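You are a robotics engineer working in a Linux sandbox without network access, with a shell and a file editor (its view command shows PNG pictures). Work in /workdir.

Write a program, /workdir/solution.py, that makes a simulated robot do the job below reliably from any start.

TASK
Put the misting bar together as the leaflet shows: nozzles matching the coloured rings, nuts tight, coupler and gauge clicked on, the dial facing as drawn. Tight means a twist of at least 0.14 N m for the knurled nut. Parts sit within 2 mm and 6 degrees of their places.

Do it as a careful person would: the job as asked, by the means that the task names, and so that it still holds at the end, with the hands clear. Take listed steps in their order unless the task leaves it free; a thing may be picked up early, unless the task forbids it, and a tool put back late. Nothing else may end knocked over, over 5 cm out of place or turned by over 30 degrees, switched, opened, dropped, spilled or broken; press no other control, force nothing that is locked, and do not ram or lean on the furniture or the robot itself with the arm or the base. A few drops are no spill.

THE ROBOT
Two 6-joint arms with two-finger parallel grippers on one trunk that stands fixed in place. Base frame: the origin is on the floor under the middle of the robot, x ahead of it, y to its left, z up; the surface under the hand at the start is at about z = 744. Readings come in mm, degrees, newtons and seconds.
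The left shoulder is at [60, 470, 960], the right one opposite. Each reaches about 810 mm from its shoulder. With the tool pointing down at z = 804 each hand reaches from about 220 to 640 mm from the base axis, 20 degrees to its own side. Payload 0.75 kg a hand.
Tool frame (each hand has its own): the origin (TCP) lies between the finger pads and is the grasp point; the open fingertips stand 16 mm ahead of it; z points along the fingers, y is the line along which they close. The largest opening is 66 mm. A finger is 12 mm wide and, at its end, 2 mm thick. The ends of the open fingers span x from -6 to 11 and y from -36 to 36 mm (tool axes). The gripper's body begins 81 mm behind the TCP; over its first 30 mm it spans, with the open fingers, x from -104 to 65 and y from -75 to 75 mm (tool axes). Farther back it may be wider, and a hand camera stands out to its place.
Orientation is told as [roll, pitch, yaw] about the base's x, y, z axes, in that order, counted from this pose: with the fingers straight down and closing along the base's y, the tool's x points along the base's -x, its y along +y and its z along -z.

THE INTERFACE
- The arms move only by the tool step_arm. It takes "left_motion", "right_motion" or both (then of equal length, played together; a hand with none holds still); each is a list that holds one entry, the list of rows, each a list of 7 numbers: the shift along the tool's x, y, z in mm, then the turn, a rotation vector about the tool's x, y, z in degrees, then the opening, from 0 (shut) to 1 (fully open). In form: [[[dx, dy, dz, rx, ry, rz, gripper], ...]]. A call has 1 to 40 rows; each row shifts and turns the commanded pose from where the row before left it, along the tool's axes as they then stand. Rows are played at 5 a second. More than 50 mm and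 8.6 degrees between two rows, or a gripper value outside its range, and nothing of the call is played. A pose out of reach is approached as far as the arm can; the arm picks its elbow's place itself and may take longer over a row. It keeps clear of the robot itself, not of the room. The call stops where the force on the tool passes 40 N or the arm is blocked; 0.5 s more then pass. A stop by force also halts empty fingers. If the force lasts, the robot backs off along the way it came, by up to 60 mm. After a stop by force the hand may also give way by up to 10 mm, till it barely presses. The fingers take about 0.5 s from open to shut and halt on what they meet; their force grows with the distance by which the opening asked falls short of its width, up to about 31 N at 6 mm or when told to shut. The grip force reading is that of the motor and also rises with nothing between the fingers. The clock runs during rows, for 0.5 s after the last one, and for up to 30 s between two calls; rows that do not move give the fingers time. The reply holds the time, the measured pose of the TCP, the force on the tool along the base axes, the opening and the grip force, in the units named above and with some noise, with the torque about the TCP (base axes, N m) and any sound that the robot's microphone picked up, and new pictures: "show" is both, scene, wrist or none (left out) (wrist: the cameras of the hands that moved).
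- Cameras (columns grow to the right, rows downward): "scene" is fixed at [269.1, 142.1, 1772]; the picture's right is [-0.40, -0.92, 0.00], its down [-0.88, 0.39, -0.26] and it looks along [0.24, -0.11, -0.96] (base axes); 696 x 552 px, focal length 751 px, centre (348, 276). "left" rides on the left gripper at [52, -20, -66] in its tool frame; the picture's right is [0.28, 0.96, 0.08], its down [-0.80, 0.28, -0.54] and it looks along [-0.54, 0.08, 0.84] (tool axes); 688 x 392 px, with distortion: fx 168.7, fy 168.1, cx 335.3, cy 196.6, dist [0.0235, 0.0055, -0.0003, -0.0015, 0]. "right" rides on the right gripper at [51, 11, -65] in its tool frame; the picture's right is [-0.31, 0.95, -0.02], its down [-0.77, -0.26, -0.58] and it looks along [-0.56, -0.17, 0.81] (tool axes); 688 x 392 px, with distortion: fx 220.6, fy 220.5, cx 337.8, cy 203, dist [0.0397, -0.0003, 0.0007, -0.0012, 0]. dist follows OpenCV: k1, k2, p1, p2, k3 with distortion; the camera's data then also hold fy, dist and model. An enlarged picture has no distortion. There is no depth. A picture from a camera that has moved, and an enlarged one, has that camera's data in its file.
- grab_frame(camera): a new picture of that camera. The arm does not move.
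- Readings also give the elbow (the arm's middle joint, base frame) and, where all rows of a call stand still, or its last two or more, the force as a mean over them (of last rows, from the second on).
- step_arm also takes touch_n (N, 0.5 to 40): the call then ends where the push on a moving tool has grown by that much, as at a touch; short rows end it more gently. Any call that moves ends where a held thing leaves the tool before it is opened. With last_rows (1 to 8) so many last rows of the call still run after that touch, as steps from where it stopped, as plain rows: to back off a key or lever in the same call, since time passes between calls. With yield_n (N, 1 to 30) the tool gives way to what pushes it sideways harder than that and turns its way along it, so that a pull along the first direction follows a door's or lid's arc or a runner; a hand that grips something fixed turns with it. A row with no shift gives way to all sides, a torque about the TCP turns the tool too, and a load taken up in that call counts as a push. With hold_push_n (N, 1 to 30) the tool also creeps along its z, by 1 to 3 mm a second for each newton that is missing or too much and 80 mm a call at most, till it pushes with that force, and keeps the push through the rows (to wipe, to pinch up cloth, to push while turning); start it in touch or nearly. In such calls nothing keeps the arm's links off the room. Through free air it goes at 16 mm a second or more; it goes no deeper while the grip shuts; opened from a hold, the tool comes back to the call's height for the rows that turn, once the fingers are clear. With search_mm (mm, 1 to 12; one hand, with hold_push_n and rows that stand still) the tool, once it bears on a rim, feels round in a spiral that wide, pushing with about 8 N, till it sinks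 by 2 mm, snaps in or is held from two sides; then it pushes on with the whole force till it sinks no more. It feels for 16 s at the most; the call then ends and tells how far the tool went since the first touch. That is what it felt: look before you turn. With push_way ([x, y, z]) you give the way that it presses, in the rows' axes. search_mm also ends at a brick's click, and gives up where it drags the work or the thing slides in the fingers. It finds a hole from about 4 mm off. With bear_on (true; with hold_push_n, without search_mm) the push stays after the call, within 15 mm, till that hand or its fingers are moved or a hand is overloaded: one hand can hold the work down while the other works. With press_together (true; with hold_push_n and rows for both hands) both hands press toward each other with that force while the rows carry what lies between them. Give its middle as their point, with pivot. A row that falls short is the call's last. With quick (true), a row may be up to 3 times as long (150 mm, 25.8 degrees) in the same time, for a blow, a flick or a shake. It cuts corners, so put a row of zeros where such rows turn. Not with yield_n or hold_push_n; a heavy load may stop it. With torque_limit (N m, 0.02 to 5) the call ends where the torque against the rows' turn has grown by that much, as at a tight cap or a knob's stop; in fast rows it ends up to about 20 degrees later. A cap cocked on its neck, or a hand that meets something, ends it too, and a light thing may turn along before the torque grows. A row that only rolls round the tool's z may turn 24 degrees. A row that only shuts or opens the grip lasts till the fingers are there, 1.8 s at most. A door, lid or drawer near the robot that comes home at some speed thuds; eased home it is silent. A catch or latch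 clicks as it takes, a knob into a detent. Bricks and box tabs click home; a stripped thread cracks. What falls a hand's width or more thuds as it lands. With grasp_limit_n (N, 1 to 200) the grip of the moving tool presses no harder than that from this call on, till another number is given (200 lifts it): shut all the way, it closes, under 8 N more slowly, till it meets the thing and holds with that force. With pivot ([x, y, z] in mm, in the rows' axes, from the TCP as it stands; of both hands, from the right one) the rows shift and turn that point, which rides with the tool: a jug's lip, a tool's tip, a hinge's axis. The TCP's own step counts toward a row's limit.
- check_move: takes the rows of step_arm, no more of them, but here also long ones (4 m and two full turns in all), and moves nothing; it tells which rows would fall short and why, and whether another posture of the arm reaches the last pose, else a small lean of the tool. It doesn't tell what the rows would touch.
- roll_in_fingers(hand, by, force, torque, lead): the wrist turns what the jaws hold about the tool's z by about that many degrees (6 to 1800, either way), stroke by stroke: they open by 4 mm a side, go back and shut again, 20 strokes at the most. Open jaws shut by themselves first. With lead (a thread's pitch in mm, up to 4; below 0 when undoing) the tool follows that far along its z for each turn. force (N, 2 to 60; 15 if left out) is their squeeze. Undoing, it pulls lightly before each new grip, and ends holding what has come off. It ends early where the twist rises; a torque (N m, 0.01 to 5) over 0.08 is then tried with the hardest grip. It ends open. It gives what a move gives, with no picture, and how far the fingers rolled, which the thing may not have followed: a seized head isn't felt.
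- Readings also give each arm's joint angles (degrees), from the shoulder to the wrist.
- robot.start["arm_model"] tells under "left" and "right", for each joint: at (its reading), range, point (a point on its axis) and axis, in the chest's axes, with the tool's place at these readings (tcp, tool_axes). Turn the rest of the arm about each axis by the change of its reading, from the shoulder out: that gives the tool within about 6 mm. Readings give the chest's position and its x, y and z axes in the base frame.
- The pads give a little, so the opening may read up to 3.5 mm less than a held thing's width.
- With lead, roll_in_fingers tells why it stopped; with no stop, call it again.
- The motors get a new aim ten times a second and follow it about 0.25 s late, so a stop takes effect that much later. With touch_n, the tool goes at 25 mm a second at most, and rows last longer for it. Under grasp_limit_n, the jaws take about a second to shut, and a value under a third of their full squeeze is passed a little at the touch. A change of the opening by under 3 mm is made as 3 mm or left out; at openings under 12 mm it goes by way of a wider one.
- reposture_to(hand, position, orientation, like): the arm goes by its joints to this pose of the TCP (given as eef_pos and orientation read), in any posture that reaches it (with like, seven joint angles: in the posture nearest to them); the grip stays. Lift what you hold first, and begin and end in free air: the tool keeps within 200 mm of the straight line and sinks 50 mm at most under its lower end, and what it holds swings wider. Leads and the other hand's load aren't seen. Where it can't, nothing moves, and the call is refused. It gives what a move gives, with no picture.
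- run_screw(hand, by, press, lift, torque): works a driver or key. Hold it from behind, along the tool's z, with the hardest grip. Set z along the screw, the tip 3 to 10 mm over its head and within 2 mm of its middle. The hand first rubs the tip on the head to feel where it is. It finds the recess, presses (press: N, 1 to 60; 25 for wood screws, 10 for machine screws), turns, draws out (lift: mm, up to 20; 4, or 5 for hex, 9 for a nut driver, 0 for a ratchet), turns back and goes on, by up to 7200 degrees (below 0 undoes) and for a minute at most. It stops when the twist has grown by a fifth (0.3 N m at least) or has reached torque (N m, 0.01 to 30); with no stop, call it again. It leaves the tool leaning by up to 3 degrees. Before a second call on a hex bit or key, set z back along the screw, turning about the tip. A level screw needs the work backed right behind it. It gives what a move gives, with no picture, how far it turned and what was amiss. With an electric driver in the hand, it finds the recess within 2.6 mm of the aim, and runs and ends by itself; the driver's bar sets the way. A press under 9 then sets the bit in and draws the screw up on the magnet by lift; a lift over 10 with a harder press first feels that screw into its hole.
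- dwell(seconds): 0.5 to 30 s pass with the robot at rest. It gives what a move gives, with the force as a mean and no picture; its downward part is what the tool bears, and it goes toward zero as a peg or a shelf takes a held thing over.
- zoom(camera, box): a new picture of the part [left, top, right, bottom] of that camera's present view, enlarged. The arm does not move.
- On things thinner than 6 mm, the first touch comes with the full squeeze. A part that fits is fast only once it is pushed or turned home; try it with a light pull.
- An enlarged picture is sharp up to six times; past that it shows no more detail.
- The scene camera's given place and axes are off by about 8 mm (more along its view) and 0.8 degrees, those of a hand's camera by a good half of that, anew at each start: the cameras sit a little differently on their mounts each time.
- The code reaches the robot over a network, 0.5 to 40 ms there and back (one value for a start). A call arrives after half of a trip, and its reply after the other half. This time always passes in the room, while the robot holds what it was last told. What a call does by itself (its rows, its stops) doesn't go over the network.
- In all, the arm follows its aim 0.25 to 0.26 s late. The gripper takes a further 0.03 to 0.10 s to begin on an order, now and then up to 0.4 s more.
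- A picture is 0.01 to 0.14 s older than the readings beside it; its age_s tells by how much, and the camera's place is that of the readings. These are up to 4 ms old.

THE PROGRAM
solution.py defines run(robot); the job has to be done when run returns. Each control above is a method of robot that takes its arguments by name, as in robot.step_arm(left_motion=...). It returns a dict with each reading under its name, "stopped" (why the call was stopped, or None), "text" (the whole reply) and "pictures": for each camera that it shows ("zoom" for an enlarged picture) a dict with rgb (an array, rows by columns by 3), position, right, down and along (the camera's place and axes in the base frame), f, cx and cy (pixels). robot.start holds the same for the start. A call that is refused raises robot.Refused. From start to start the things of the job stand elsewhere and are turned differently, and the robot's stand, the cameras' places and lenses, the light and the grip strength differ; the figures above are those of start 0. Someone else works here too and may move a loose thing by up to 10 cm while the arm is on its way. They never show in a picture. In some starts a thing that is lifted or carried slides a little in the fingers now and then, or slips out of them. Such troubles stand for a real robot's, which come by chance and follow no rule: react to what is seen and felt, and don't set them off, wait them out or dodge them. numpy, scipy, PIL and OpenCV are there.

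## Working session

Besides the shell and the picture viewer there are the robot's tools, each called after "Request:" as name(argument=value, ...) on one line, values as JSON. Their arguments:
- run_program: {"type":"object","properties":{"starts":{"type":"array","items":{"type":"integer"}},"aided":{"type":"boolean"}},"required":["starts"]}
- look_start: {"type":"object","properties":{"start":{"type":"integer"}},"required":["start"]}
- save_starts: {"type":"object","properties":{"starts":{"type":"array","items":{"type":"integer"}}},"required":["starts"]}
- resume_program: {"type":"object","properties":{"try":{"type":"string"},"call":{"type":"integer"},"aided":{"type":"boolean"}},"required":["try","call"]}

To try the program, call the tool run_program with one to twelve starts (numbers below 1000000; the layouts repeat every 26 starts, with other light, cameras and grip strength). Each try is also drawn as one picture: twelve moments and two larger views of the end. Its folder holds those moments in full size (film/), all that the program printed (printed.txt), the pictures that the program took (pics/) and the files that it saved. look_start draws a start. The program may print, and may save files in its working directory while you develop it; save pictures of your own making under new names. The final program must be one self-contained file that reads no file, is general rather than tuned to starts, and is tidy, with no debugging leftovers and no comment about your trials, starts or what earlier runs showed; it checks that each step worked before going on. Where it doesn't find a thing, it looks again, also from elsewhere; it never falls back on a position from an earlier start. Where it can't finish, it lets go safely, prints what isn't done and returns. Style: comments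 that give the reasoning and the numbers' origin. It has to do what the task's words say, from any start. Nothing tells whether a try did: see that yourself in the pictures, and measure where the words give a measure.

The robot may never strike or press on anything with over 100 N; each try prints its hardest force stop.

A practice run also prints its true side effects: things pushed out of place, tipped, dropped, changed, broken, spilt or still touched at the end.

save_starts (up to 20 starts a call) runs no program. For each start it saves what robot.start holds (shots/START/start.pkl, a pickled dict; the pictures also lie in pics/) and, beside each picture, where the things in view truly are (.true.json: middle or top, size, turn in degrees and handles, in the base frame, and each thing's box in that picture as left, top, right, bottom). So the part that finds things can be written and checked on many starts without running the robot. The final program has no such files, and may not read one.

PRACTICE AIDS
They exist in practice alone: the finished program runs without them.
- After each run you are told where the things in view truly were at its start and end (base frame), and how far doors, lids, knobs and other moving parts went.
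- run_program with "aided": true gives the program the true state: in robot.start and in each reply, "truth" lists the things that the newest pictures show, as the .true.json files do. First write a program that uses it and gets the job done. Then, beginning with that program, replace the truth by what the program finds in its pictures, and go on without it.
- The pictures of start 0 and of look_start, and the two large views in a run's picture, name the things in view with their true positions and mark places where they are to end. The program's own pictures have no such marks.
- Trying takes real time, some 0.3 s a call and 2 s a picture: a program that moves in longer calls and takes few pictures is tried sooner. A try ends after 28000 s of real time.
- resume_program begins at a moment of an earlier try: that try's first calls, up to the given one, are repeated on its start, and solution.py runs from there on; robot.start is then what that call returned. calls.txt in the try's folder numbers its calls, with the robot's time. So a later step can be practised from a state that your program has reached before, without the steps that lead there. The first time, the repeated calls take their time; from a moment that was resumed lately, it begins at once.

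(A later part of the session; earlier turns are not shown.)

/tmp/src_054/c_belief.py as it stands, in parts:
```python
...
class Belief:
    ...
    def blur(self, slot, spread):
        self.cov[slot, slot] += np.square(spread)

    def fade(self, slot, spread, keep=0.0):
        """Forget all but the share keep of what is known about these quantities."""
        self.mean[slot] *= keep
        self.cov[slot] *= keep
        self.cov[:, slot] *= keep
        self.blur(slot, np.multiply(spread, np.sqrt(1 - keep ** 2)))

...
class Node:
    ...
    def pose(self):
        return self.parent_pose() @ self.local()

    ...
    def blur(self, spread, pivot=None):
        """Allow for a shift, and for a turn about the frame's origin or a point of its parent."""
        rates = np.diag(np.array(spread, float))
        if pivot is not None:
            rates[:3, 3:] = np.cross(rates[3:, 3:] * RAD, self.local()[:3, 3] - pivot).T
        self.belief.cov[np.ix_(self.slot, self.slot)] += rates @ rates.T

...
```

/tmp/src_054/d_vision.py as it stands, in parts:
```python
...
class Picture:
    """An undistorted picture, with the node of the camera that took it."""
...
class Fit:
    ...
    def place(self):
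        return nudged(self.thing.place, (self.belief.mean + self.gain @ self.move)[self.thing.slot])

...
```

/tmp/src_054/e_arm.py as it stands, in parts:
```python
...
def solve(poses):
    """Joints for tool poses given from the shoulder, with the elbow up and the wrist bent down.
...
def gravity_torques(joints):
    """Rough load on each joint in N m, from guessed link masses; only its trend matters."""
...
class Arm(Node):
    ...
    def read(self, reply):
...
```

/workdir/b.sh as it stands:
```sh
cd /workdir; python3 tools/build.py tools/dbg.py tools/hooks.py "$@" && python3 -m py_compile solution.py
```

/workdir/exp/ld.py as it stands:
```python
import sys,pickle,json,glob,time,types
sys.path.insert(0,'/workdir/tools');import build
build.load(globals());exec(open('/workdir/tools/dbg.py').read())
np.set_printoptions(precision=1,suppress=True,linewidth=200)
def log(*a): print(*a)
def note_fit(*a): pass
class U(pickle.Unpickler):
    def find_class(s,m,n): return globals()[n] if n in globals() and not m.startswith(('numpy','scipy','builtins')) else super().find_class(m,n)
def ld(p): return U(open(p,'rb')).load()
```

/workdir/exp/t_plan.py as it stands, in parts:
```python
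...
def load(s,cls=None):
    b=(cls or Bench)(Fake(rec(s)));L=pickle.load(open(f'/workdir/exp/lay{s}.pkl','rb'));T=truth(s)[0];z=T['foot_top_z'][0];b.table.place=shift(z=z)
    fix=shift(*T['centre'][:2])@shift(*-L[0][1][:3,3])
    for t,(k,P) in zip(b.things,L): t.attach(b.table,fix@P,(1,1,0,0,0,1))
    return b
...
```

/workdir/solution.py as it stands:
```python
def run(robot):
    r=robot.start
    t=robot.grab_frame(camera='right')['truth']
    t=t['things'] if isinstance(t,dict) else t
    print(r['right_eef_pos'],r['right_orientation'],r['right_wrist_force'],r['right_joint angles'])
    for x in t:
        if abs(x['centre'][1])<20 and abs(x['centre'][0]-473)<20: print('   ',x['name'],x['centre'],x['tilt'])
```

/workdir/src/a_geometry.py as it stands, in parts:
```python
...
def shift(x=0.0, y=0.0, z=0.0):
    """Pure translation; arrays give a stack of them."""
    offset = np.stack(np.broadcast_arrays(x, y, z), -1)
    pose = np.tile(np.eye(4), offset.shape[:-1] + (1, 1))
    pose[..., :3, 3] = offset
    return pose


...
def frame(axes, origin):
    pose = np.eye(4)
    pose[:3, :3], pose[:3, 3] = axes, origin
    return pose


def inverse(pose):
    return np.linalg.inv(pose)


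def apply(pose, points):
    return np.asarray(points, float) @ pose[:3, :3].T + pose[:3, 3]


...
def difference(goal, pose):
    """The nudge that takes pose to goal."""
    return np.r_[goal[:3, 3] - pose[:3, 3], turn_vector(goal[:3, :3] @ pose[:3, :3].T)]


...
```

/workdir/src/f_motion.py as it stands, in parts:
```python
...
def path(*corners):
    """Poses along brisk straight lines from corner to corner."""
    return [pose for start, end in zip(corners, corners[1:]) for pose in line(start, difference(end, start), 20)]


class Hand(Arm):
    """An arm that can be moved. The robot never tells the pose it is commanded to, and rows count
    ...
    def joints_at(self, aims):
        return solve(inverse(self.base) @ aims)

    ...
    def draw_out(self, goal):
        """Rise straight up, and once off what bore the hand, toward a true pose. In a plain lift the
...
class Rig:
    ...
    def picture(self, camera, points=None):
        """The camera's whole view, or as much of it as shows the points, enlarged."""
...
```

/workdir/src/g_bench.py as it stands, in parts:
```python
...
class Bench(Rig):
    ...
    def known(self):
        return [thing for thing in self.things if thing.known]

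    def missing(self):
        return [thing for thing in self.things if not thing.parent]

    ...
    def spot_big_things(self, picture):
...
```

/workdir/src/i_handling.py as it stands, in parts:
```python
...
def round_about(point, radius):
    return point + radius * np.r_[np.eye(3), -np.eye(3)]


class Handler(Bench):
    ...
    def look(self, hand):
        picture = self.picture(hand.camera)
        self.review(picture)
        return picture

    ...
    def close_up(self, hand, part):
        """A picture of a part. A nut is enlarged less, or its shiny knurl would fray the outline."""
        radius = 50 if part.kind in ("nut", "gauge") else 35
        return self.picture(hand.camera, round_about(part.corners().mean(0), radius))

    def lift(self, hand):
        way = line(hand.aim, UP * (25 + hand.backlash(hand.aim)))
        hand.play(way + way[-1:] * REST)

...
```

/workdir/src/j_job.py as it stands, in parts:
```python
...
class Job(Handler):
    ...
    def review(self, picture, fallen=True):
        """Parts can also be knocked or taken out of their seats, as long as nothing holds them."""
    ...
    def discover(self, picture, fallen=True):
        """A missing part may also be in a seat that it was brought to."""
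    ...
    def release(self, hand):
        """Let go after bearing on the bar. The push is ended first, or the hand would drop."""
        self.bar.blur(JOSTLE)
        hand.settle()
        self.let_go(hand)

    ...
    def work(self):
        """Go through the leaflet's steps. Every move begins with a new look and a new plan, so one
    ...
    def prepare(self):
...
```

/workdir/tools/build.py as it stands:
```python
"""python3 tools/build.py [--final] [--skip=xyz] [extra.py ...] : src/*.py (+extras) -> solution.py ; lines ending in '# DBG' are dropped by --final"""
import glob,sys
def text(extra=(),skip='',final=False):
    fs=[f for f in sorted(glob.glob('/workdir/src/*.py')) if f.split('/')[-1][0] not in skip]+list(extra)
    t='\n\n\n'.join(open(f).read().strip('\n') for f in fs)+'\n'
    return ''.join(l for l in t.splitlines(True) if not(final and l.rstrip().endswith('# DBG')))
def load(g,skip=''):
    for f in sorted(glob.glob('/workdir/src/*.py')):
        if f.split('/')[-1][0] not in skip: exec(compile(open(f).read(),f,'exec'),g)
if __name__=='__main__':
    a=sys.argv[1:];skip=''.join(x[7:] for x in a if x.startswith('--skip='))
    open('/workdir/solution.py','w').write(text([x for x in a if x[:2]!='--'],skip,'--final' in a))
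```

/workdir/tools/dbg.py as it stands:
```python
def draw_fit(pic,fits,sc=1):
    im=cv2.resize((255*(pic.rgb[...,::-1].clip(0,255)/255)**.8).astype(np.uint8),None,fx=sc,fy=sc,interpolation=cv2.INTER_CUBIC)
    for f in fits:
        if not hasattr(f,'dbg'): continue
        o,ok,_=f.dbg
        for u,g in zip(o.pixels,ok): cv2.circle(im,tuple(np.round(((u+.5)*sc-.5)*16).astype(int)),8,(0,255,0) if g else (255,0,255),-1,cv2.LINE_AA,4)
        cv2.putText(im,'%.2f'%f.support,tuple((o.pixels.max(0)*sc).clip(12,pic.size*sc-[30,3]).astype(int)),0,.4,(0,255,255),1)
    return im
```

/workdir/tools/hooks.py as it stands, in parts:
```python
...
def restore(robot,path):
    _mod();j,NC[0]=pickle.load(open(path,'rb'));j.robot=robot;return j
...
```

```bash
cd /workdir
cat > exp/x24.py <<'E'
def run(robot):
    j=restore(robot,'/workdir/runs/073_start2065/p20.pkl')
    for h in j.hands: h.read(robot.start);h.aim=h.reading.copy()
    h=j.hands[1];h.opening=0
    def show(tag):
        t=robot.grab_frame(camera='scene')['truth']
        t=t['things'] if isinstance(t,dict) else t
        print(tag,h.reading[:3,3],h.force,[(x['name'][:8],*x['centre'],x.get('tilt')) for x in t if x['name']=='misting bar' or x['centre'][1]>-40 and ('nut' in x['name'] or 'green' in x['name'])])
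    show('start');goal=shift(-2,2.5,-2)@h.pose()
    MODE(j,h,goal,show)
def MODE(j,h,goal,show):
    j.picture(h.camera,round_about(apply(h.pose(),PAD),50))
    for z in (8,16,31):
        h.draw_out(shift(z=z)@goal);show('draw')
    j.lift(h);show('lift')
E
bash b.sh exp/x24.py
```

```text
(no output)
```

Request:
resume_program(try="087_start2089", call=352, aided=true)

```text
start 2089: the program ran to its end; ended at 667 s after 27 calls; force stops 0; side effects: mb nut4 is still touched; picture: runs/091_start2089/film.png
truly, at the start (base frame, mm): misting bar middle [474.0, 2.0, 765.0], turned -94.0 degrees; strainer middle [300.0, 158.0, 751.0], turned -1.0 degrees; red nozzle middle [337.0, -47.0, 742.0], turned 145.0 degrees; strainer middle [325.0, -1.0, 751.0], turned -38.0 degrees; yellow nozzle middle [254.0, -15.0, 742.0], turned 8.0 degrees; strainer middle [556.0, 74.0, 751.0], turned 140.0 degrees; green nozzle middle [576.0, -186.0, 742.0], turned 99.0 degrees; strainer middle [568.0, 5.0, 751.0], turned 95.0 degrees; green nozzle middle [379.0, -63.0, 742.0], turned -19.0 degrees; strainer middle [399.0, 80.0, 751.0], turned -84.0 degrees; yellow nozzle middle [281.0, 111.0, 742.0], turned 152.0 degrees; knurled nut middle [351.0, -242.0, 744.0], turned -93.0 degrees; knurled nut middle [335.0, -339.0, 744.0], turned -2.0 degrees; knurled nut middle [435.0, -343.0, 744.0], turned 4.0 degrees; knurled nut middle [300.0, -178.0, 744.0], turned -72.0 degrees; knurled nut middle [203.0, -243.0, 744.0], turned 149.0 degrees
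truly, at the end (base frame, mm): misting bar middle [473.0, 4.0, 765.0], turned -94.0 degrees; strainer middle [481.0, 124.0, 793.0], turned 41.0 degrees; red nozzle middle [481.0, 124.0, 815.0], turned 110.0 degrees; yellow nozzle middle [464.0, -115.0, 815.0], turned 142.0 degrees; strainer middle [473.0, 3.0, 793.0], turned 153.0 degrees; green nozzle middle [469.0, -55.0, 815.0], turned 101.0 degrees; green nozzle middle [473.0, 4.0, 815.0], turned 18.0 degrees; strainer middle [477.0, 64.0, 793.0], turned 179.0 degrees; yellow nozzle middle [477.0, 64.0, 815.0], turned 102.0 degrees; knurled nut middle [464.0, -115.0, 808.0], turned 174.0 degrees; knurled nut middle [468.0, -56.0, 808.0], turned -97.0 degrees; knurled nut middle [300.0, -178.0, 744.0], turned -72.0 degrees; knurled nut middle [472.0, 6.0, 912.0], turned 39.0 degrees; hose coupler middle [425.0, -248.0, 746.0], turned -140.0 degrees; pressure gauge middle [560.0, -56.0, 745.0], turned -147.0 degrees; strainer holder middle [356.0, 161.0, 743.0], turned -94.0 degrees
start [470.7   2.7 814.6] [-3.5 -2.   3.4] [('misting ', 473.0, 4.0, 765.0, 0), ('green no', 474.0, -3.0, 818.0, 27), ('knurled ', 475.0, -1.0, 810.0, 17)]
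draw [470.7   1.9 820.9] [ 0.4  0.  -3.8] [('misting ', 473.0, 4.0, 765.0, 0), ('green no', 474.0, -1.0, 818.0, 21), ('knurled ', 475.0, -1.0, 816.0, 16)]
draw [470.6   4.8 829.4] [ 7.3  7.5 -2.2] [('misting ', 473.0, 4.0, 765.0, 0), ('green no', 473.0, 4.0, 815.0, 0), ('knurled ', 475.0, 2.0, 825.0, 17)]
draw [468.8   6.  849.1] [ 3.9  2.5 -2.3] [('misting ', 473.0, 4.0, 765.0, 0), ('green no', 473.0, 4.0, 815.0, 0), ('knurled ', 472.0, 3.0, 844.0, 17)]
lift [470.3   7.7 917. ] [ 0.4  0.6 -4.4] [('misting ', 473.0, 4.0, 765.0, 0), ('green no', 473.0, 4.0, 815.0, 0), ('knurled ', 472.0, 6.0, 912.0, 17)]
```

```bash
cd /workdir && for d in runs/07[89]_* runs/08[0-3]_*; do echo == $d; tail -12 $d/solution.py | grep -v "t=\|print\|def show" | tail -4 | cut -c1-200; cat $d/printed.txt | cut -c1-260 | head -8; done; cat src/d_vision.py | sed -n 150,290p; ls runs/091_start2089/pics | head -4
```

```text
== runs/078_start2075
def run(robot):
    show('start',robot.start)
    robot.zoom(camera='right',box=[230,80,440,200])
start  {'right_eef_pos': [517.1, 101.8, 837.3], 'right_orientation': [-2.1, -49.2, 60.2], 'right_wrist_force': [-7.8, -7.9, 1.5], 'right_torque': [0.1, -0.06, -0.01], 'right_gripper_width': 30.8, 'right_grip_force': 30.9, 'right_joint angles': [49.7, 62.0, 0.0
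[('misting ', 527.0, 32.0, 772.0, 0), ('yellow n', 531.0, 93.0, 823.0, 8), ('knurled ', 527.0, 152.0, 814.0, 0), ('knurled ', 532.0, 93.0, 816.0, 6)]
== runs/079_start2075
def run(robot):
    show('start',robot.start)
    robot.zoom(camera='right',box=[230,80,440,200])
start  {'right_eef_pos': [516.9, 101.8, 837.5], 'right_orientation': [-2.0, -49.0, 60.3], 'right_wrist_force': [-8.6, -10.5, 1.9], 'right_mean force': [-8.38, -9.09, 1.61], 'right_torque': [0.14, -0.12, -0.03], 'right_gripper_width': 45.8, 'right_grip_force': 
[('misting ', 527.0, 32.0, 772.0, 0), ('yellow n', 741.0, 336.0, 749.0, 128), ('knurled ', 527.0, 152.0, 814.0, 0), ('knurled ', 748.0, 343.0, 759.0, 131)]
== runs/080_start2075
def run(robot):
    r=robot.start
[[515.9, 101.1, 869.7], [-2.3, -48.9, 60.3], [4.0, 4.4, 0.9], [49.9, 59.0, 0.0, 43.1, 11.2, 29.7, -16.7]]
[('misting ', 531.0, 33.0, 772.0, 0), ('yellow n', 532.0, 94.0, 822.0, 0), ('knurled ', 532.0, 153.0, 814.0, 0), ('knurled ', 530.0, 92.0, 847.0, 1)]
== runs/081_start2075
def run(robot):
    r=robot.start
[[516.8, 102.8, 856.4], [-2.3, -49.7, 60.3], [1.3, 1.6, 2.1], [49.9, 60.2, 0.0, 43.6, 12.3, 27.3, -17.8]]
[('misting ', 531.0, 33.0, 772.0, 0), ('yellow n', 532.0, 94.0, 822.0, 0), ('knurled ', 532.0, 153.0, 814.0, 0), ('knurled ', 531.0, 93.0, 834.0, 0)]
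== runs/082_start2075
def run(robot):
    r=robot.start
[[515.2, 101.7, 842.2], [-2.1, -49.0, 60.3], [-5.9, -6.1, 1.9], [49.9, 61.2, 0.0, 44.1, 13.0, 26.5, -18.5]]
[('misting ', 531.0, 33.0, 772.0, 0), ('yellow n', 530.0, 93.0, 822.0, 0), ('knurled ', 532.0, 153.0, 814.0, 0), ('knurled ', 529.0, 92.0, 820.0, 1)]
== runs/083_start2075
        by=difference(goal,h.pose())[:2]
        if norm(by)<1.5: break
        h.nudge(by,.7);show('nudge')
    h.grip(h.width+1+PLAY);show('open');j.lift(h);show('lift')
start [517.1 101.8 837.3] [-7.8 -7.9  1.5] [('misting ', 527.0, 32.0, 772.0, 0), ('yellow n', 531.0, 93.0, 823.0, 8), ('knurled ', 527.0, 152.0, 814.0, 0), ('knurled ', 532.0, 93.0, 816.0, 6)]
nudge [517.2 101.6 835.9] [6.4 8.9 4.3] [('misting ', 527.0, 32.0, 772.0, 0), ('yellow n', 532.0, 93.0, 823.0, 9), ('knurled ', 527.0, 152.0, 814.0, 0), ('knurled ', 532.0, 93.0, 815.0, 5)]
nudge [515.1  99.6 835.4] [10.1 10.6  3.7] [('misting ', 527.0, 32.0, 772.0, 0), ('yellow n', 529.0, 92.0, 822.0, 2), ('knurled ', 527.0, 152.0, 814.0, 0), ('knurled ', 530.0, 91.0, 814.0, 0)]
nudge [515.   99.6 835.4] [7.8 6.  3.8] [('misting ', 527.0, 32.0, 772.0, 0), ('yellow n', 529.0, 92.0, 822.0, 1), ('knurled ', 527.0, 152.0, 814.0, 0), ('knurled ', 530.0, 91.0, 814.0, 0)]
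open [512.   99.9 833. ] [-0.3 -1.7  0.2] [('misting ', 527.0, 32.0, 772.0, 0), ('yellow n', 527.0, 93.0, 822.0, 0), ('knurled ', 527.0, 152.0, 814.0, 0), ('knurled ', 527.0, 92.0, 814.0, 0)]
lift [507.   96.9 877.8] [-0.7 -1.5 -4.5] [('misting ', 527.0, 32.0, 772.0, 0), ('yellow n', 526.0, 92.0, 822.0, 0), ('knurled ', 527.0, 152.0, 814.0, 0), ('knurled ', 527.0, 92.0, 814.0, 0)]
        rims, pixels = rims[shown], pixels[shown]
        probes = np.concatenate([pixels + d * rims[:, 3:5] for d in (-gap, -0.3, 0.3, gap)])
        hits = view.first_hits(probes).reshape(4, -1)
        colours = view.colours(hits)
        keep = ((hits[1] == rims[:, 5]) & (colours[0] == colours[1]) & (colours[2] == colours[3])
                & (colours[1] != colours[2]))
        self.picture, self.count = view.picture, int(keep.sum())
        self.seen, self.normals, self.pixels = rims[keep, :3], rims[keep, 3:5], pixels[keep]
        inner, outer = colours[1, keep], colours[2, keep]
        self.contrasts = [np.array([tones[a] - tones[b] for a, b in zip(inner, outer)])
                          for tones in [TONES] + [GLINTING] * ("brass" in inner)]
        # Wire mesh and the rack's sides may be lighter or darker than a pale background.
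        self.vague = np.isin(inner, ("mesh", "shade")) & np.isin(outer, ("table", "white"))

    def likeness(self, step):
        any_edge = np.minimum(norm(step, axis=-1) / 0.1, 1) * 0.5
        return np.where(self.vague, any_edge, np.max([likeness(step, c) for c in self.contrasts], 0))

    def edges(self, reach):
        """Distance along each normal to the best edge within reach, and its likeness."""
        steps = np.arange(-np.ceil(reach) - 2, np.ceil(reach) + 2.1, 0.5)
        line = self.pixels + steps[:, None, None] * self.normals
        beside = self.normals[:, ::-1] * [0.7, -0.7]
        rgb = (sample(self.picture.rgb, line - beside) + sample(self.picture.rgb, line + beside)) / 2
        tones = tone(rgb)
        match = self.likeness(tones[:-6] - tones[6:])
        slope, steps = norm(rgb[2:-4] - rgb[4:-2], axis=-1), steps[3:-3]
        peak = (slope[1:-1] >= slope[:-2]) & (slope[1:-1] > slope[2:])
        merit = (match * slope ** 0.5 * np.exp(-0.5 * (steps[:, None] / reach) ** 2))[1:-1] * peak
        best, each = merit.argmax(0) + 1, np.arange(self.count)
        before, top, after = (slope[best + d, each] for d in (-1, 0, 1))
        between = 0.25 * (after - before) / np.maximum(2 * top - before - after, 1e-6)
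        return steps[best] + between.clip(-0.25, 0.25), match[best, each] * peak[best - 1, each]


class Fit:
    """One thing fitted to one picture. The belief changes only when the fit is accepted.

    All that matters here is the thing's pose against the camera, so the work is done on those six
    numbers, scaled to unit spread (`move`); `gain` carries them back to the whole belief."""

    def __init__(self, picture, thing, others):
        self.picture, self.thing, self.belief = picture, thing, thing.belief
        # Only the fingers' tips are drawn exactly, and only the leaflet's foot shows against the table.
        self.pieces = thing.pieces[:{"fingers": 2, "leaflet": 4}.get(thing.kind)]
        self.moving = [thing] + [other for other in others if other.parent is thing]
        self.backdrop = View(picture, [other for other in others if other not in self.moving])
        self.spacing = 2.5 if thing.kind == "bar" else 1.0
        rates = thing.jacobian() - picture.camera.jacobian()
        scaled = rates * np.repeat([1, 500], 3)[:, None]
        spreads, axes = np.linalg.eigh(scaled @ self.belief.cov @ scaled.T)
        self.gain = self.belief.cov @ scaled.T @ axes / np.sqrt(np.maximum(spreads, 1e-6))
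        self.rates = rates @ self.gain
        self.move, self.left = np.zeros(6), np.eye(6)
        self.support = self.length = 0.0
        if self.search():
            self.refine()

    def outline(self, gap):
        """The outline at the present estimate, and how its pixels shift with `move`."""
        mean = self.belief.mean
        self.belief.mean = mean + self.gain @ self.move
        view, eye = View(self.picture, self.moving, self.backdrop), self.picture.camera.pose()
        self.belief.mean = mean
        numbers = [n for n, (thing, piece, _, seen, _, _) in enumerate(view.items)
                   if thing is self.thing and piece in self.pieces and seen[:, 2].min() > View.NEAR]
        outline = Outline(view, numbers, self.spacing, gap)
        points = apply(eye, outline.seen)
        speeds = (self.rates[:3].T + np.cross(self.rates[3:].T, points[:, None])) @ eye[:3, :3]
        depth = outline.seen[:, None, 2:]
        flow = (speeds[..., :2] - speeds[..., 2:] * outline.seen[:, None, :2] / depth) / depth
        return outline, flow * self.picture.focal

    def search(self):
        """Try random poses, ever closer round the best ones, until edges are within reach."""
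        dice = np.random.default_rng(0)
        outline, flow = self.outline(1.5)
        if outline.count < 8:
            return False
        scale = self.picture.focal[0] / np.median(outline.seen[:, 2])
        root = 1.4 * np.eye(6)
        for _ in range(6):
            doubt = np.sqrt(np.median(((root.T @ flow) ** 2).sum((1, 2))) / 2)
            if doubt < max(1.2, 0.3 * scale):
                break
            gap = float(np.clip(doubt / 2, 1.5, max(1.5, 3 * scale)))
            wide, wide_flow = self.outline(gap)
            if wide.count >= 8:
                outline, flow = wide, wide_flow
            else:
                outline, flow = self.outline(1.5)
                if outline.count < 8:
                    return False
            tries = dice.normal(size=(400, 6)) * dice.choice([0.4, 1, 1], (400, 1)) @ root.T
            pixels = outline.pixels + np.tensordot(tries, flow, (1, 1))
            inner, outer = (sample(self.picture.tone, pixels + d * outline.normals) for d in (-gap, gap))
            merit = outline.likeness(inner - outer).mean(1) - 0.003 * ((self.move + tries) ** 2).sum(1)
            best = tries[np.argsort(-merit)[:20]]
            weights = np.exp(-np.arange(20) / 4)
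            middle = weights @ best / weights.sum()
            self.move = self.move + middle
            scatter = (best - middle).T * weights @ (best - middle) / weights.sum()
            root = np.linalg.cholesky(scatter + 0.03 * root @ root.T)
        return True

    def refine(self):
        for reach in (1.5, 1.0, 0.6, 0.6):
            outline, flow = self.outline(1.5)
            if outline.count < 8:
                self.support = self.length = 0.0
                return
            scale = self.picture.focal[0] / outline.seen[:, 2]
            offsets, match = outline.edges(reach * max(3.0, np.median(scale)))
            # A seventh unknown takes up the little by which blur makes an outline fatter.
            noise = np.hypot(0.35, 0.08 * scale)
            slopes = np.c_[(flow * outline.normals[:, None]).sum(-1), 0.5 * noise]
            # Neighbouring points share their errors, so all count as a few independent ones.
            share = min(1.0, (60 if self.thing.kind == "bar" else 25) / outline.count)
            step = np.zeros(7)
            for width in (4, 3, 2, 2):
                misses = (offsets - slopes @ step) / (noise * width * reach / 0.6)
                weights = share * match * (match > 0.2) / (noise * (1 + misses ** 2)) ** 2
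                left = np.linalg.inv(np.eye(7) + slopes.T * weights @ slopes)
                step = left @ (slopes.T @ (weights * offsets) - np.r_[self.move, 0])
            self.move, self.left = self.move + step[:6], left[:6, :6]
        found = (np.abs(offsets - slopes @ step) < 3 * noise) & (match > 0.3)
        weights = np.where(outline.vague, 0.2, 1.0)
        self.support = float(weights @ found / weights.sum())
        self.length = float(weights @ np.maximum(self.spacing, 2 / scale))
        self.dbg = outline, found, offsets - slopes @ step  # DBG

    def place(self):
        return nudged(self.thing.place, (self.belief.mean + self.gain @ self.move)[self.thing.slot])

    def accept(self):
        self.belief.mean = self.belief.mean + self.gain @ self.move
        self.belief.cov = self.belief.cov - self.gain @ (np.eye(6) - self.left) @ self.gain.T
400_scene.json
400_scene.png
401_zoom.json
401_zoom.png
```

Request:
save_starts(starts=[2079,2084,2089])

```text
shots/2079: start.pkl, pics/000_scene.true.json, pics/000_right.true.json, pics/000_left.true.json
shots/2084: start.pkl, pics/000_scene.true.json, pics/000_right.true.json, pics/000_left.true.json
shots/2089: start.pkl, pics/000_scene.true.json, pics/000_right.true.json, pics/000_left.true.json
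```

```bash
cd /workdir && sed -n 1,75p src/d_vision.py; ls exp | tr '\n' ' '; cat runs/087_start2079/pics/481_zoom.json; cat src/c_belief.py | sed -n 35,95p
```

```text
# ----------------------------------------------------------------------------------------------
# Vision. A thing is measured by drawing its colour boundaries where the belief expects them and
# pulling them onto the edges in the picture.
# ----------------------------------------------------------------------------------------------

COLOURS = {"red": (155, 48, 50), "yellow": (170, 135, 38), "green": (42, 105, 58),
           "blue": (45, 78, 145), "white": (185, 185, 182), "black": (42, 43, 45),
           "brass": (105, 78, 30), "mesh": (110, 115, 125), "grey": (140, 138, 138),
           "shade": (75, 74, 74), "table": (100, 120, 138)}


def tone(rgb):
    """Log brightness and two log colour ratios. Differences of these don't depend on a camera's
    gain or colour cast; brightness counts a third, since shading changes it."""
    axes = np.array([[0.2, 0.2, 0.2], [0.707, -0.707, 0], [0.408, 0.408, -0.816]], np.float32)
    return np.log(np.asarray(rgb, np.float32) + 10) @ axes.T


TONES = {name: tone(rgb) for name, rgb in COLOURS.items()}
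GLINTING = {**TONES, "brass": tone((250, 225, 160))}  # where it mirrors a lamp


def likeness(step, contrast):
    """How well steps in tone match the expected ones, from 0 to 1."""
    full, size = norm(contrast, axis=-1), norm(step, axis=-1) + 1e-6
    along = np.maximum((step * contrast).sum(-1) / full, 0)
    return np.minimum(2.5 * along / full, 1) * (along / size) ** 2


class Picture:
    """An undistorted picture, with the node of the camera that took it."""

    def __init__(self, data, camera):
        self.camera = camera
        self.focal = np.array([data["f"], data.get("fy", data["f"])])
        self.centre = np.array([data["cx"], data["cy"]]) - 0.5  # counted from a pixel's middle
        self.rgb = np.asarray(data["rgb"], np.float32)
        self.size = np.array(self.rgb.shape[1::-1])
        valid = np.ones(self.rgb.shape[:2], np.float32)
        if "dist" in data:
            lens = np.c_[np.r_[np.diag(self.focal), [[0, 0]]], np.r_[self.centre, 1]]
            maps = cv2.initUndistortRectifyMap(lens, np.array(data["dist"], float), None, lens,
                                               self.rgb.shape[1::-1], cv2.CV_32FC1)
            self.rgb = cv2.remap(self.rgb, *maps, cv2.INTER_LINEAR, borderMode=cv2.BORDER_REPLICATE)
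            valid = cv2.remap(valid, *maps, cv2.INTER_NEAREST)
        self.valid = cv2.erode(valid, np.ones((9, 9)), borderValue=0)
        self.tone = tone(cv2.GaussianBlur(self.rgb, (0, 0), 0.7))

    def pixels(self, seen):
        """Where points given in the camera's frame appear."""
        return seen[..., :2] / seen[..., 2:] * self.focal + self.centre

    def rays(self, pixels):
        flat = (np.asarray(pixels, float) - self.centre) / self.focal
        return np.concatenate([flat, np.ones(flat.shape[:-1] + (1,))], -1)

    def project(self, points):
        seen = apply(inverse(self.camera.pose()), points)
        seen[..., 2] = np.maximum(seen[..., 2], 1)
        return self.pixels(seen)

    def shows(self, pixels):
        return sample(self.valid, pixels[None])[0] > 0.99 if len(pixels) else np.zeros(0, bool)

    def tones_at(self, points):
        """The tone where each point appears; outside the picture, that at its border."""
        pixels = self.project(points).round().clip(0, self.size - 1).astype(int)
        return self.tone[pixels[..., 1], pixels[..., 0]]

    def on_level(self, pixels, height):
        """The points at this height that appear at the given pixels."""
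        eye = self.camera.pose()
        rays = self.rays(pixels) @ eye[:3, :3].T
        return eye[:3, 3] + rays * (height - eye[2, 3]) / np.minimum(rays[..., 2:], -1e-3)

all_det.sh campose.pkl campose.py cfg.py chk.py dims.py drop.py eng.py fitdims.py fitdims2.py fitfinger.py grid.py hyp.py kinfit.py lay0.pkl lay1.pkl lay10.pkl lay11.pkl lay13.pkl lay15.pkl lay2.pkl lay23.pkl lay24.pkl lay3.pkl lay4.pkl lay5.pkl lay6.pkl lay7.pkl lay8.pkl lay9.pkl ld.py lib0.py notight.py off.py ramps.py ramps2.py t_R.py t_clear.py t_det.py t_dump.py t_elbow.py t_far.py t_first.py t_fit.py t_gauge.py t_jolt.py t_land.py t_land2.py t_leaf.py t_nutstat.py t_plan.py t_plan2.py t_plan3.py t_prior.py t_rack.py t_rel.py t_sink.py t_sink2.py t_sinkreg.py t_stops.py t_took.py t_took2.py t_x14.py upto_nuts.py x1.py x10.py x11.py x12.py x13.py x14.py x15.py x16.py x17.py x18.py x19.py x2.py x20.py x21.py x22.py x23.py x24.py x3.py x4.py x5.py x6.py x7.py x8.py x9.py x_base.py x_joint.py {"position": [264.9, 709.0, 1473.8], "right": [-0.9915, -0.13, 0.0], "down": [-0.0895, 0.6823, -0.7256], "along": [0.0944, -0.7195, -0.6881], "f": 1359.3, "cx": 380.2, "cy": 228.2, "age_s": 0.044}        self.cov[:, slot] += self.cov @ rates.T


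class Node:
    """A frame that rides on a parent frame, with six uncertain offsets from its nominal place."""

    def __init__(self, belief, parent, place, spread):
        self.belief, self.parent, self.place = belief, parent, place
        self.slot = belief.add(spread)

    def parent_pose(self):
        return self.parent.pose() if self.parent else np.eye(4)

    def local(self):
        return nudged(self.place, self.belief.mean[self.slot])

    def pose(self):
        return self.parent_pose() @ self.local()

    def attach(self, parent, place, spread):
        self.parent, self.place = parent, place
        self.belief.fade(self.slot, spread)

    def blur(self, spread, pivot=None):
        """Allow for a shift, and for a turn about the frame's origin or a point of its parent."""
        rates = np.diag(np.array(spread, float))
        if pivot is not None:
            rates[:3, 3:] = np.cross(rates[3:, 3:] * RAD, self.local()[:3, 3] - pivot).T
        self.belief.cov[np.ix_(self.slot, self.slot)] += rates @ rates.T

    def jacobian(self):
        """How the frame moves with each quantity: speed at the base origin, then turn rate."""
        rates = self.parent.jacobian() if self.parent else np.zeros((6, len(self.belief.mean)))
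        outer = self.parent_pose()
        axes, origin = outer[:3, :3], apply(outer, self.local()[:3, 3])
        rates[:3, self.slot[:3]] += axes
        rates[:, self.slot[3:]] += np.r_[np.cross(origin, axes.T).T, axes] * RAD
        return rates


class Thing(Node):
    """A thing rides on the table, a hand or the bar; it has no parent while its place is unknown."""

    def __init__(self, belief, kind, parent=None, spread=(0,) * 6):
        super().__init__(belief, parent, np.eye(4), spread)
        self.kind = kind

    @property
    def known(self):
        return self.parent.known if isinstance(self.parent, Thing) else self.parent is not None

    @property
    def pieces(self):
        return fingers_shape(self.parent.width) if self.kind == "fingers" else SHAPES[self.kind]

    def corners(self):
        return apply(self.pose(), np.concatenate([piece.corners for piece in self.pieces]))
```

```bash
cd /workdir && cat > exp/rp.py <<'E'
# offline replay of a run's pictures
exec(open('exp/ld.py').read())
import os
FITS=[]
def note_fit(p,f,tag=''): FITS.append((f,tag))
def note_there(*a): pass
def job(start):
    r=types.SimpleNamespace(start=pickle.load(open(f'shots/{start}/start.pkl','rb')));return Job(r)
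def pic(j,run,n,width=66,cam=None):
    f=glob.glob(f'runs/{run}/pics/{n:03d}_*.png')[0];d=json.load(open(f[:-3]+'json'));d['rgb']=cv2.imread(f)[...,::-1]
    P=frame(Rotation.from_matrix(np.array([d['right'],d['down'],d['along']]).T).as_matrix(),d['position'])
    if norm(P[:3,3]-j.scene.place[:3,3])<1: return Picture(d,j.scene)
    h=j.hands['right' in f if cam is None else cam];h.reading=P@inverse(h.camera.place)
    before,h.joints=h.joints,solve(inverse(h.base)@h.reading);h.load=gravity_torques(h.joints);h.width=width
    j.belief.fade(h.slot,h.SLACK,np.exp(-norm(h.joints-before)/60))
    return Picture(d,h.camera)
def fits(found=True):
    s=' '.join('%s%s%.2f/%d%s'%('+'*bool(t),f.thing.kind[:3],f.support,f.length,f.thing.pose()[:2,3].round() if t else '') for f,t in FITS if t or not found);FITS.clear();return s
E
cat > exp/t_2079.py <<'E'
exec(open('exp/rp.py').read())
R='087_start2079';j=job(2079)
j.spot_big_things(pic(j,R,1));print(fits())
for n in (8,9,10,11,12,13,15): j.discover(pic(j,R,n),False);print(n,fits(),[t.kind for t in j.missing()])
for n in (18,21,24,33,36,39): j.review(pic(j,R,n),False);print(n,fits(),[t.kind for t in j.missing()])
for t in j.known():
    if t.kind in('nut','gauge'): print(t.kind,t.pose()[:3,3],t.pose()[:3,2])
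j.robot=None;pickle.dump((j,0),open('exp/j2079.pkl','wb'))
for t in json.load(open('shots/2079/pics/000_scene.true.json'))['things']:
    if 'nut' in t['name'] or 'gauge' in t['name']: print(t['name'],t['centre'])
E
time python3 exp/t_2079.py 2>&1 | cut -c1-400
```

```text
align 0 [392. 194.   0.   0.   0.   0.   0.   0.   0.   0.]
+bar0.91/1299[534.  46.] +lea0.89/534[700. -10.] +rac1.00/630[401. 191.]
align 0 [439.  51.   0.   0.   0.   0.   0.   0.   0.   0.]
8 +red1.00/69[625.  34.] +cou0.97/176[439. 368.] +str1.00/68[608. 308.] +str1.00/64[485. 307.] +str1.00/66[ 420. -164.] +str1.00/69[398. -79.] +nut1.00/114[414.  31.] +nut1.00/115[435. -63.] +nut1.00/113[ 458. -235.] +nut1.00/114[ 365. -108.] +nut0.77/115[ 579. -198.] ['gauge', 'yellow nozzle', 'green nozzle', 'green nozzle', 'yellow nozzle', 'strainer']
align 0 [668.  90.   0.   0.   0.   0.   0.   0.   0.   0.]
9 +gau0.99/192[ 530. -207.] ['yellow nozzle', 'green nozzle', 'green nozzle', 'yellow nozzle', 'strainer']
10  ['yellow nozzle', 'green nozzle', 'green nozzle', 'yellow nozzle', 'strainer']
11  ['yellow nozzle', 'green nozzle', 'green nozzle', 'yellow nozzle', 'strainer']
12  ['yellow nozzle', 'green nozzle', 'green nozzle', 'yellow nozzle', 'strainer']
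13  ['yellow nozzle', 'green nozzle', 'green nozzle', 'yellow nozzle', 'strainer']
15  ['yellow nozzle', 'green nozzle', 'green nozzle', 'yellow nozzle', 'strainer']
18 +str1.00/67[447. 201.] ['yellow nozzle', 'green nozzle', 'green nozzle', 'yellow nozzle']
21 +yel0.85/70[ 298. -187.] +yel1.00/72[ 321. -244.] +gre1.00/72[ 360. -401.] ['green nozzle']
24  ['green nozzle']
33  ['green nozzle']
36 +gre1.00/75[299. 232.] []
39  []
gauge [ 518.3 -213.9  761.4] [ 1.   0.2 -0.1]
nut [ 566.8 -205.   746.6] [0. 0. 1.]
nut [ 353.5 -114.   746.6] [0. 0. 1.]
nut [ 445.8 -242.   746.6] [0. 0. 1.]
nut [424.2 -68.7 746.6] [0. 0. 1.]
nut [403.2  24.6 746.6] [0. 0. 1.]
knurled nut [405.0, 24.0, 757.0]
knurled nut [306.0, 310.0, 757.0]
knurled nut [356.0, -115.0, 757.0]
knurled nut [448.0, -243.0, 757.0]
knurled nut [426.0, -70.0, 757.0]
real	0m13.569s
user	0m15.871s
sys	0m0.318s
```

```bash
cd /workdir && cat > exp/replay.py <<'E'
# python3 exp/replay.py RUNDIR : runs the program of src against a run's recorded pictures, with ideal moves
exec(open('exp/rp.py').read())
R=sys.argv[1];j=job(R.split('start')[1]);W=[0]
files=sorted(glob.glob(f'runs/{R}/pics/*.png'),key=lambda f:int(os.path.basename(f).split('_')[0]))[3:];N=[0]
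def log(*a):
    if not str(a[0]).startswith('  '): print(N[0],*a,flush=True)
def save(*a): pass
def play(h,aims,**k):
    h.aim=aims[-1].copy();h.reading=h.aim.copy();before,h.joints=h.joints,h.joints_at(h.aim);h.load=gravity_torques(h.joints)
    j.belief.fade(h.slot,h.SLACK,np.exp(-norm(h.joints-before)/60));h.width=float(min(h.opening,66) or W[0]-.7)
Hand.play=play;Hand.settle=lambda h:None
sz=Handler.seize
def seize(s,t,h,p,w,**k): W[0]=w;return sz(s,t,h,p,w,**k)
Handler.seize=seize
def picture(s,cam,points=None):
    if FITS: print(N[0],'see',fits(False))
    f=files.pop(0);N[0]=n=int(os.path.basename(f).split('_')[0])
    assert (cam.name if points is None else 'zoom') in os.path.basename(f),('diverged',f,cam.name)
    if str(n) in sys.argv[2:]: r,j.robot=j.robot,None;pickle.dump((j,0),open(f'exp/j{n}.pkl','wb'));j.robot=r
    if not cam.parent: return pic(j,R,n)
    h=cam.parent;b=h.reading.copy();h.blur((0.15,0.15,0.15,0.05,0.05,0.05));p=pic(j,R,n,h.width,j.hands.index(h));h.aim=h.reading.copy()
    if norm(difference(b,h.reading))>25: print(n,'JUMP',difference(b,h.reading))
    return p
Rig.picture=picture
j.prepare();j.work()
E
time python3 exp/replay.py 087_start2079 478 480 491 > v/rp.txt 2>&1; grep -v " see \| took\|rims\|seated\|inserted" v/rp.txt | cut -c1-170 | tail -50
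```

```text
1 align 0 [392. 194.   0.   0.   0.   0.   0.   0.   0.   0.]
8 align 0 [472.  99.   0.   0.   0.   0.   0.   0.   0.   0.]
9 align 0 [679. 144.   0.   0.   0.   0.   0.   0.   0.   0.]
43 LEG strainer [444.  198.4] left cost 1.0 to -120 lean [25. 25.]
77 JUMP [ 5.2 -3.  32.4 -1.2 -2.8 -0.3]
78 LEG strainer [387.  -84.8] right cost 1.0 to 120 lean [25. 25.]
112 JUMP [ 1.3  3.2 30.   2.3 -1.7  0.4]
113 LEG strainer [474.8 301.1] left cost 1.0 to -60 lean [25. 25.]
146 JUMP [ 6.1 -2.3 32.7 -1.6 -3.   0.3]
147 LEG strainer [597.1 301.8] left cost 1.0 to 0 lean [25. 25.]
176 JUMP [ 4.1 -3.7 33.6 -2.2 -2.6  0.3]
177 LEG strainer [ 408.3 -169.7] right cost 1.1 to 60 lean [25. 25.]
206 JUMP [ 4.3  4.4 35.2  2.2 -2.   0. ]
207 LEG yellow nozzle [ 317.3 -248.5] right cost 0.2 to 120 lean [15. 15.]
229 JUMP [ 2.1  2.1 32.   2.5 -3.1  0.1]
230 LEG green nozzle [301.1 232.3] left cost 0.6 to 0 lean [25. 25.]
253 JUMP [ 3.6 -2.9 34.5 -2.1 -2.5 -0.1]
254 LEG green nozzle [ 355.5 -404.5] right cost 0.7 to 60 lean [25. 25.]
277 JUMP [ 1.6  1.  31.9  2.2 -2.3  0. ]
278 LEG yellow nozzle [ 294.3 -190.2] left cost 2.3 to -60 lean [45. 45.]
299 JUMP [ 2.8 -2.4 26.4 -1.6 -2.6 -0.1]
300 ROOM a red nozzle is out of reach 7.014384050930986 [-40.   0.]
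313 JUMP [ -6.4 -13.4  36.   -1.3  -1.4  -0.7]
313 slid bar 0.041379310344827586 0.9024390243902439 [13.4  6.6  0.   0.   0.   1.6]
313 LEG red nozzle [614.6  26.9] left cost 4.0 to -120 lean [40. 40.]
343 JUMP [  1.1  -1.3  27.2   1.2  -0.4 -19.9]
Traceback (most recent call last):
  File "/workdir/exp/replay.py", line 25, in <module>
    j.prepare();j.work()
                ~~~~~~^^
  File "/workdir/src/j_job.py", line 450, in work
    self.search([self.bar] + self.spare(seats))
    ~~~~~~~~~~~^^^^^^^^^^^^^^^^^^^^^^^^^^^^^^^^
  File "/workdir/src/i_handling.py", line 101, in search
    self.scan()
    ~~~~~~~~~^^
  File "/workdir/src/i_handling.py", line 76, in scan
    self.discover(self.picture(self.scene, points), fallen=False)
                  ~~~~~~~~~~~~^^^^^^^^^^^^^^^^^^^^
  File "/workdir/exp/replay.py", line 18, in picture
    assert (cam.name if points is None else 'zoom') in os.path.basename(f),('diverged',f,cam.name)
           ^^^^^^^^^^^^^^^^^^^^^^^^^^^^^^^^^^^^^^^^^^^^^^^^^^^^^^^^^^^^^^^
AssertionError: ('diverged', 'runs/087_start2079/pics/344_zoom.png', 'scene')
real	0m27.811s
user	0m32.931s
sys	0m0.804s
```

```bash
cd /workdir && tail -12 v/rp.txt | head -1 >/dev/null; grep "^3[1-4][0-9] " v/rp.txt | cut -c1-200; python3 - <<'E'
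s=open('exp/replay.py').read()
s=s.replace("j.prepare();j.work()","""Bench.vanished=lambda *a:False
def inspect(s,h,seat): s.look(h);s.close_up(h,seat.part)
Job.inspect=inspect
j.prepare();j.work()""")
open('exp/replay.py','w').write(s)
E
time python3 exp/replay.py 087_start2079 478 480 491 > v/rp.txt 2>&1; grep -v " see \| took\|rims\|seated\|inserted\|JUMP" v/rp.txt | cut -c1-170 | tail -n +13 | tail -32
```

```text
313 JUMP [ -6.4 -13.4  36.   -1.3  -1.4  -0.7]
313 slid bar 0.041379310344827586 0.9024390243902439 [13.4  6.6  0.   0.   0.   1.6]
313 LEG red nozzle [614.6  26.9] left cost 4.0 to -120 lean [40. 40.]
313 see bar0.90/512 lea1.00/63 rac0.97/40 gau0.88/24 cou0.00/0 red1.00/74 nut0.00/0 nut0.00/0 nut1.00/112 nut0.00/0 nut1.00/69
315 took red nozzle 12.8 13.5
315 see gau0.81/109 cou0.00/0 red1.00/72 nut0.00/0 nut0.66/77 nut0.00/0 nut0.00/0 nut0.00/0
325 see bar0.92/307 lea1.00/203 rac1.00/38 gau0.80/40 cou0.00/0 nut0.00/0 nut0.00/0 nut0.00/0 nut1.00/114 nut1.00/120
326 inserted red nozzle -120 -0.9890515425881858
326 see red0.90/52
343 JUMP [  1.1  -1.3  27.2   1.2  -0.4 -19.9]
343 unseated red nozzle -120
343 see bar0.92/496 lea0.79/525 rac0.00/0 gau0.00/0 cou0.00/0 nut0.00/0 nut0.00/0 nut1.00/115 nut1.00/122 nut1.00/131
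300 ROOM a red nozzle is out of reach 7.015755668199009 [-40.   0.]
313 slid bar 0.03597122302158273 0.9113300492610837 [13.4  6.7  0.   0.   0.   1.6]
313 LEG red nozzle [614.6  26.9] left cost 4.1 to -120 lean [40. 40.]
344 LEG nut [304.2 310.9] left cost 0.0 to -120 lean [5. 5.]
354 gone gauge [ 518.6 -213.8  760.6]
354 gone nut [ 566.9 -204.5  745.7]
Traceback (most recent call last):
  File "/workdir/exp/replay.py", line 28, in <module>
    j.prepare();j.work()
                ~~~~~~^^
  File "/workdir/src/j_job.py", line 450, in work
    self.search([self.bar] + self.spare(seats))
    ~~~~~~~~~~~^^^^^^^^^^^^^^^^^^^^^^^^^^^^^^^^
  File "/workdir/src/i_handling.py", line 101, in search
    self.scan()
    ~~~~~~~~~^^
  File "/workdir/src/i_handling.py", line 76, in scan
    self.discover(self.picture(self.scene, points), fallen=False)
                  ~~~~~~~~~~~~^^^^^^^^^^^^^^^^^^^^
  File "/workdir/exp/replay.py", line 18, in picture
    assert (cam.name if points is None else 'zoom') in os.path.basename(f),('diverged',f,cam.name)
           ^^^^^^^^^^^^^^^^^^^^^^^^^^^^^^^^^^^^^^^^^^^^^^^^^^^^^^^^^^^^^^^
AssertionError: ('diverged', 'runs/087_start2079/pics/355_zoom.png', 'scene')
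real	0m29.470s
user	0m35.027s
sys	0m0.707s
```

```bash
cd /workdir && sed -i 's/^def log(\*a):$/files=[f for f in files if os.path.basename(f).split("_")[0] not in os.environ.get("SKIP","").split()]\ndef log(*a):/' exp/replay.py && time SKIP="325 326" python3 exp/replay.py 087_start2079 478 480 491 > v/rp.txt 2>&1; grep -v " see \| took\|rims\|seated\|inserted" v/rp.txt | cut -c1-170 | awk '$1>340 || $1!~/^[0-9]/' | head -44; grep "^4[789][0-9] see" v/rp.txt | cut -c1-200
```

```text
344 far from plan [-1.3 -0.6 -1.5  1.1  0.3 19.7]
344 LEG red nozzle [504.2 167.5] left cost 0.8 to -120 lean [90. 40.]
355 far from plan [-1.3 -0.6 -1.4  1.1  0.3 19.7]
355 LEG red nozzle [498.  170.5] left cost 0.8 to -120 lean [90. 40.]
357 JUMP [ 195.4 -136.6   73.5  -40.5  -22.3  -59.9]
Traceback (most recent call last):
  File "/workdir/exp/replay.py", line 29, in <module>
    j.prepare();j.work()
                ~~~~~~^^
  File "/workdir/src/j_job.py", line 454, in work
    self.advance(seats)
    ~~~~~~~~~~~~^^^^^^^
  File "/workdir/src/j_job.py", line 433, in advance
    self.bring(empty)
    ~~~~~~~~~~^^^^^^^
  File "/workdir/src/j_job.py", line 297, in bring
    self.insert(leg.hand, leg.part, leg.end, leg.seat)
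    ~~~~~~~~~~~^^^^^^^^^^^^^^^^^^^^^^^^^^^^^^^^^^^^^^^
  File "/workdir/src/j_job.py", line 225, in insert
    if not self.check_hold(hand, part):
           ~~~~~~~~~~~~~~~^^^^^^^^^^^^
  File "/workdir/src/i_handling.py", line 159, in check_hold
    picture = self.close_up(hand, part)
  File "/workdir/src/i_handling.py", line 110, in close_up
    return self.picture(hand.camera, round_about(part.corners().mean(0), radius))
           ~~~~~~~~~~~~^^^^^^^^^^^^^^^^^^^^^^^^^^^^^^^^^^^^^^^^^^^^^^^^^^^^^^^^^^
  File "/workdir/exp/replay.py", line 19, in picture
    assert (cam.name if points is None else 'zoom') in os.path.basename(f),('diverged',f,cam.name)
           ^^^^^^^^^^^^^^^^^^^^^^^^^^^^^^^^^^^^^^^^^^^^^^^^^^^^^^^^^^^^^^^
AssertionError: ('diverged', 'runs/087_start2079/pics/366_left.png', 'left')
real	0m30.308s
user	0m36.032s
sys	0m0.509s
```

```bash
cd /workdir && time SKIP="343 344" python3 exp/replay.py 087_start2079 478 480 491 > v/rp.txt 2>&1; grep -v " see \| took\|rims\|seated\|inserted\|~~" v/rp.txt | cut -c1-170 | awk '$1>340 || $1!~/^[0-9]/' | head -44; grep "^4[789][0-9] see" v/rp.txt | cut -c1-200
```

```text
354 JUMP [  6.2  -3.3  25.1  -1.7  -2.2 -20. ]
355 LEG nut [304.2 310.9] left cost 0.0 to -120 lean [5. 5.]
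379 follow 0 [-0.2 -0.2] 0.27834895124376535
382 JUMP [ 4.7 -1.9 27.7 -1.4 -2.5  0.1]
383 LEG nut [403.9  24.6] left cost 0.1 to -60 lean [10. 10.]
412 follow 0 [-0.2 -0.1] 0.27626533194416686
415 JUMP [ 4.1 -2.  28.4 -1.5 -2.4  0.2]
416 LEG nut [ 446.3 -241.7] right cost 0.6 to 60 lean [20. 20.]
419 JUMP [ 0.  -2.8  1.1  4.8 -9.5 69.4]
427 JUMP [  2.1  61.1   4.5   5.4 -10.1  49.7]
428 far from plan [  1.7   1.3  -1.5  -4.8   5.1 -50.2]
428 LEG nut [487.7 -75.4] right cost 0.1 to 120 lean [90. 15.]
441 JUMP [-1.4 -0.5 59.2  1.  -4.2  0.2]
Traceback (most recent call last):
  File "/workdir/exp/replay.py", line 29, in <module>
    j.prepare();j.work()
  File "/workdir/src/j_job.py", line 454, in work
    self.advance(seats)
  File "/workdir/src/j_job.py", line 433, in advance
    self.bring(empty)
  File "/workdir/src/j_job.py", line 297, in bring
    self.insert(leg.hand, leg.part, leg.end, leg.seat)
  File "/workdir/src/j_job.py", line 225, in insert
    if not self.check_hold(hand, part):
  File "/workdir/src/i_handling.py", line 159, in check_hold
    picture = self.close_up(hand, part)
  File "/workdir/src/i_handling.py", line 110, in close_up
    return self.picture(hand.camera, round_about(part.corners().mean(0), radius))
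  File "/workdir/exp/replay.py", line 19, in picture
    assert (cam.name if points is None else 'zoom') in os.path.basename(f),('diverged',f,cam.name)
           ^^^^^^^^^^^^^^^^^^^^^^^^^^^^^^^^^^^^^^^^^^^^^^^^^^^^^^^^^^^^^^^
AssertionError: ('diverged', 'runs/087_start2079/pics/444_right.png', 'right')
real	0m33.588s
user	0m39.698s
sys	0m0.884s
```

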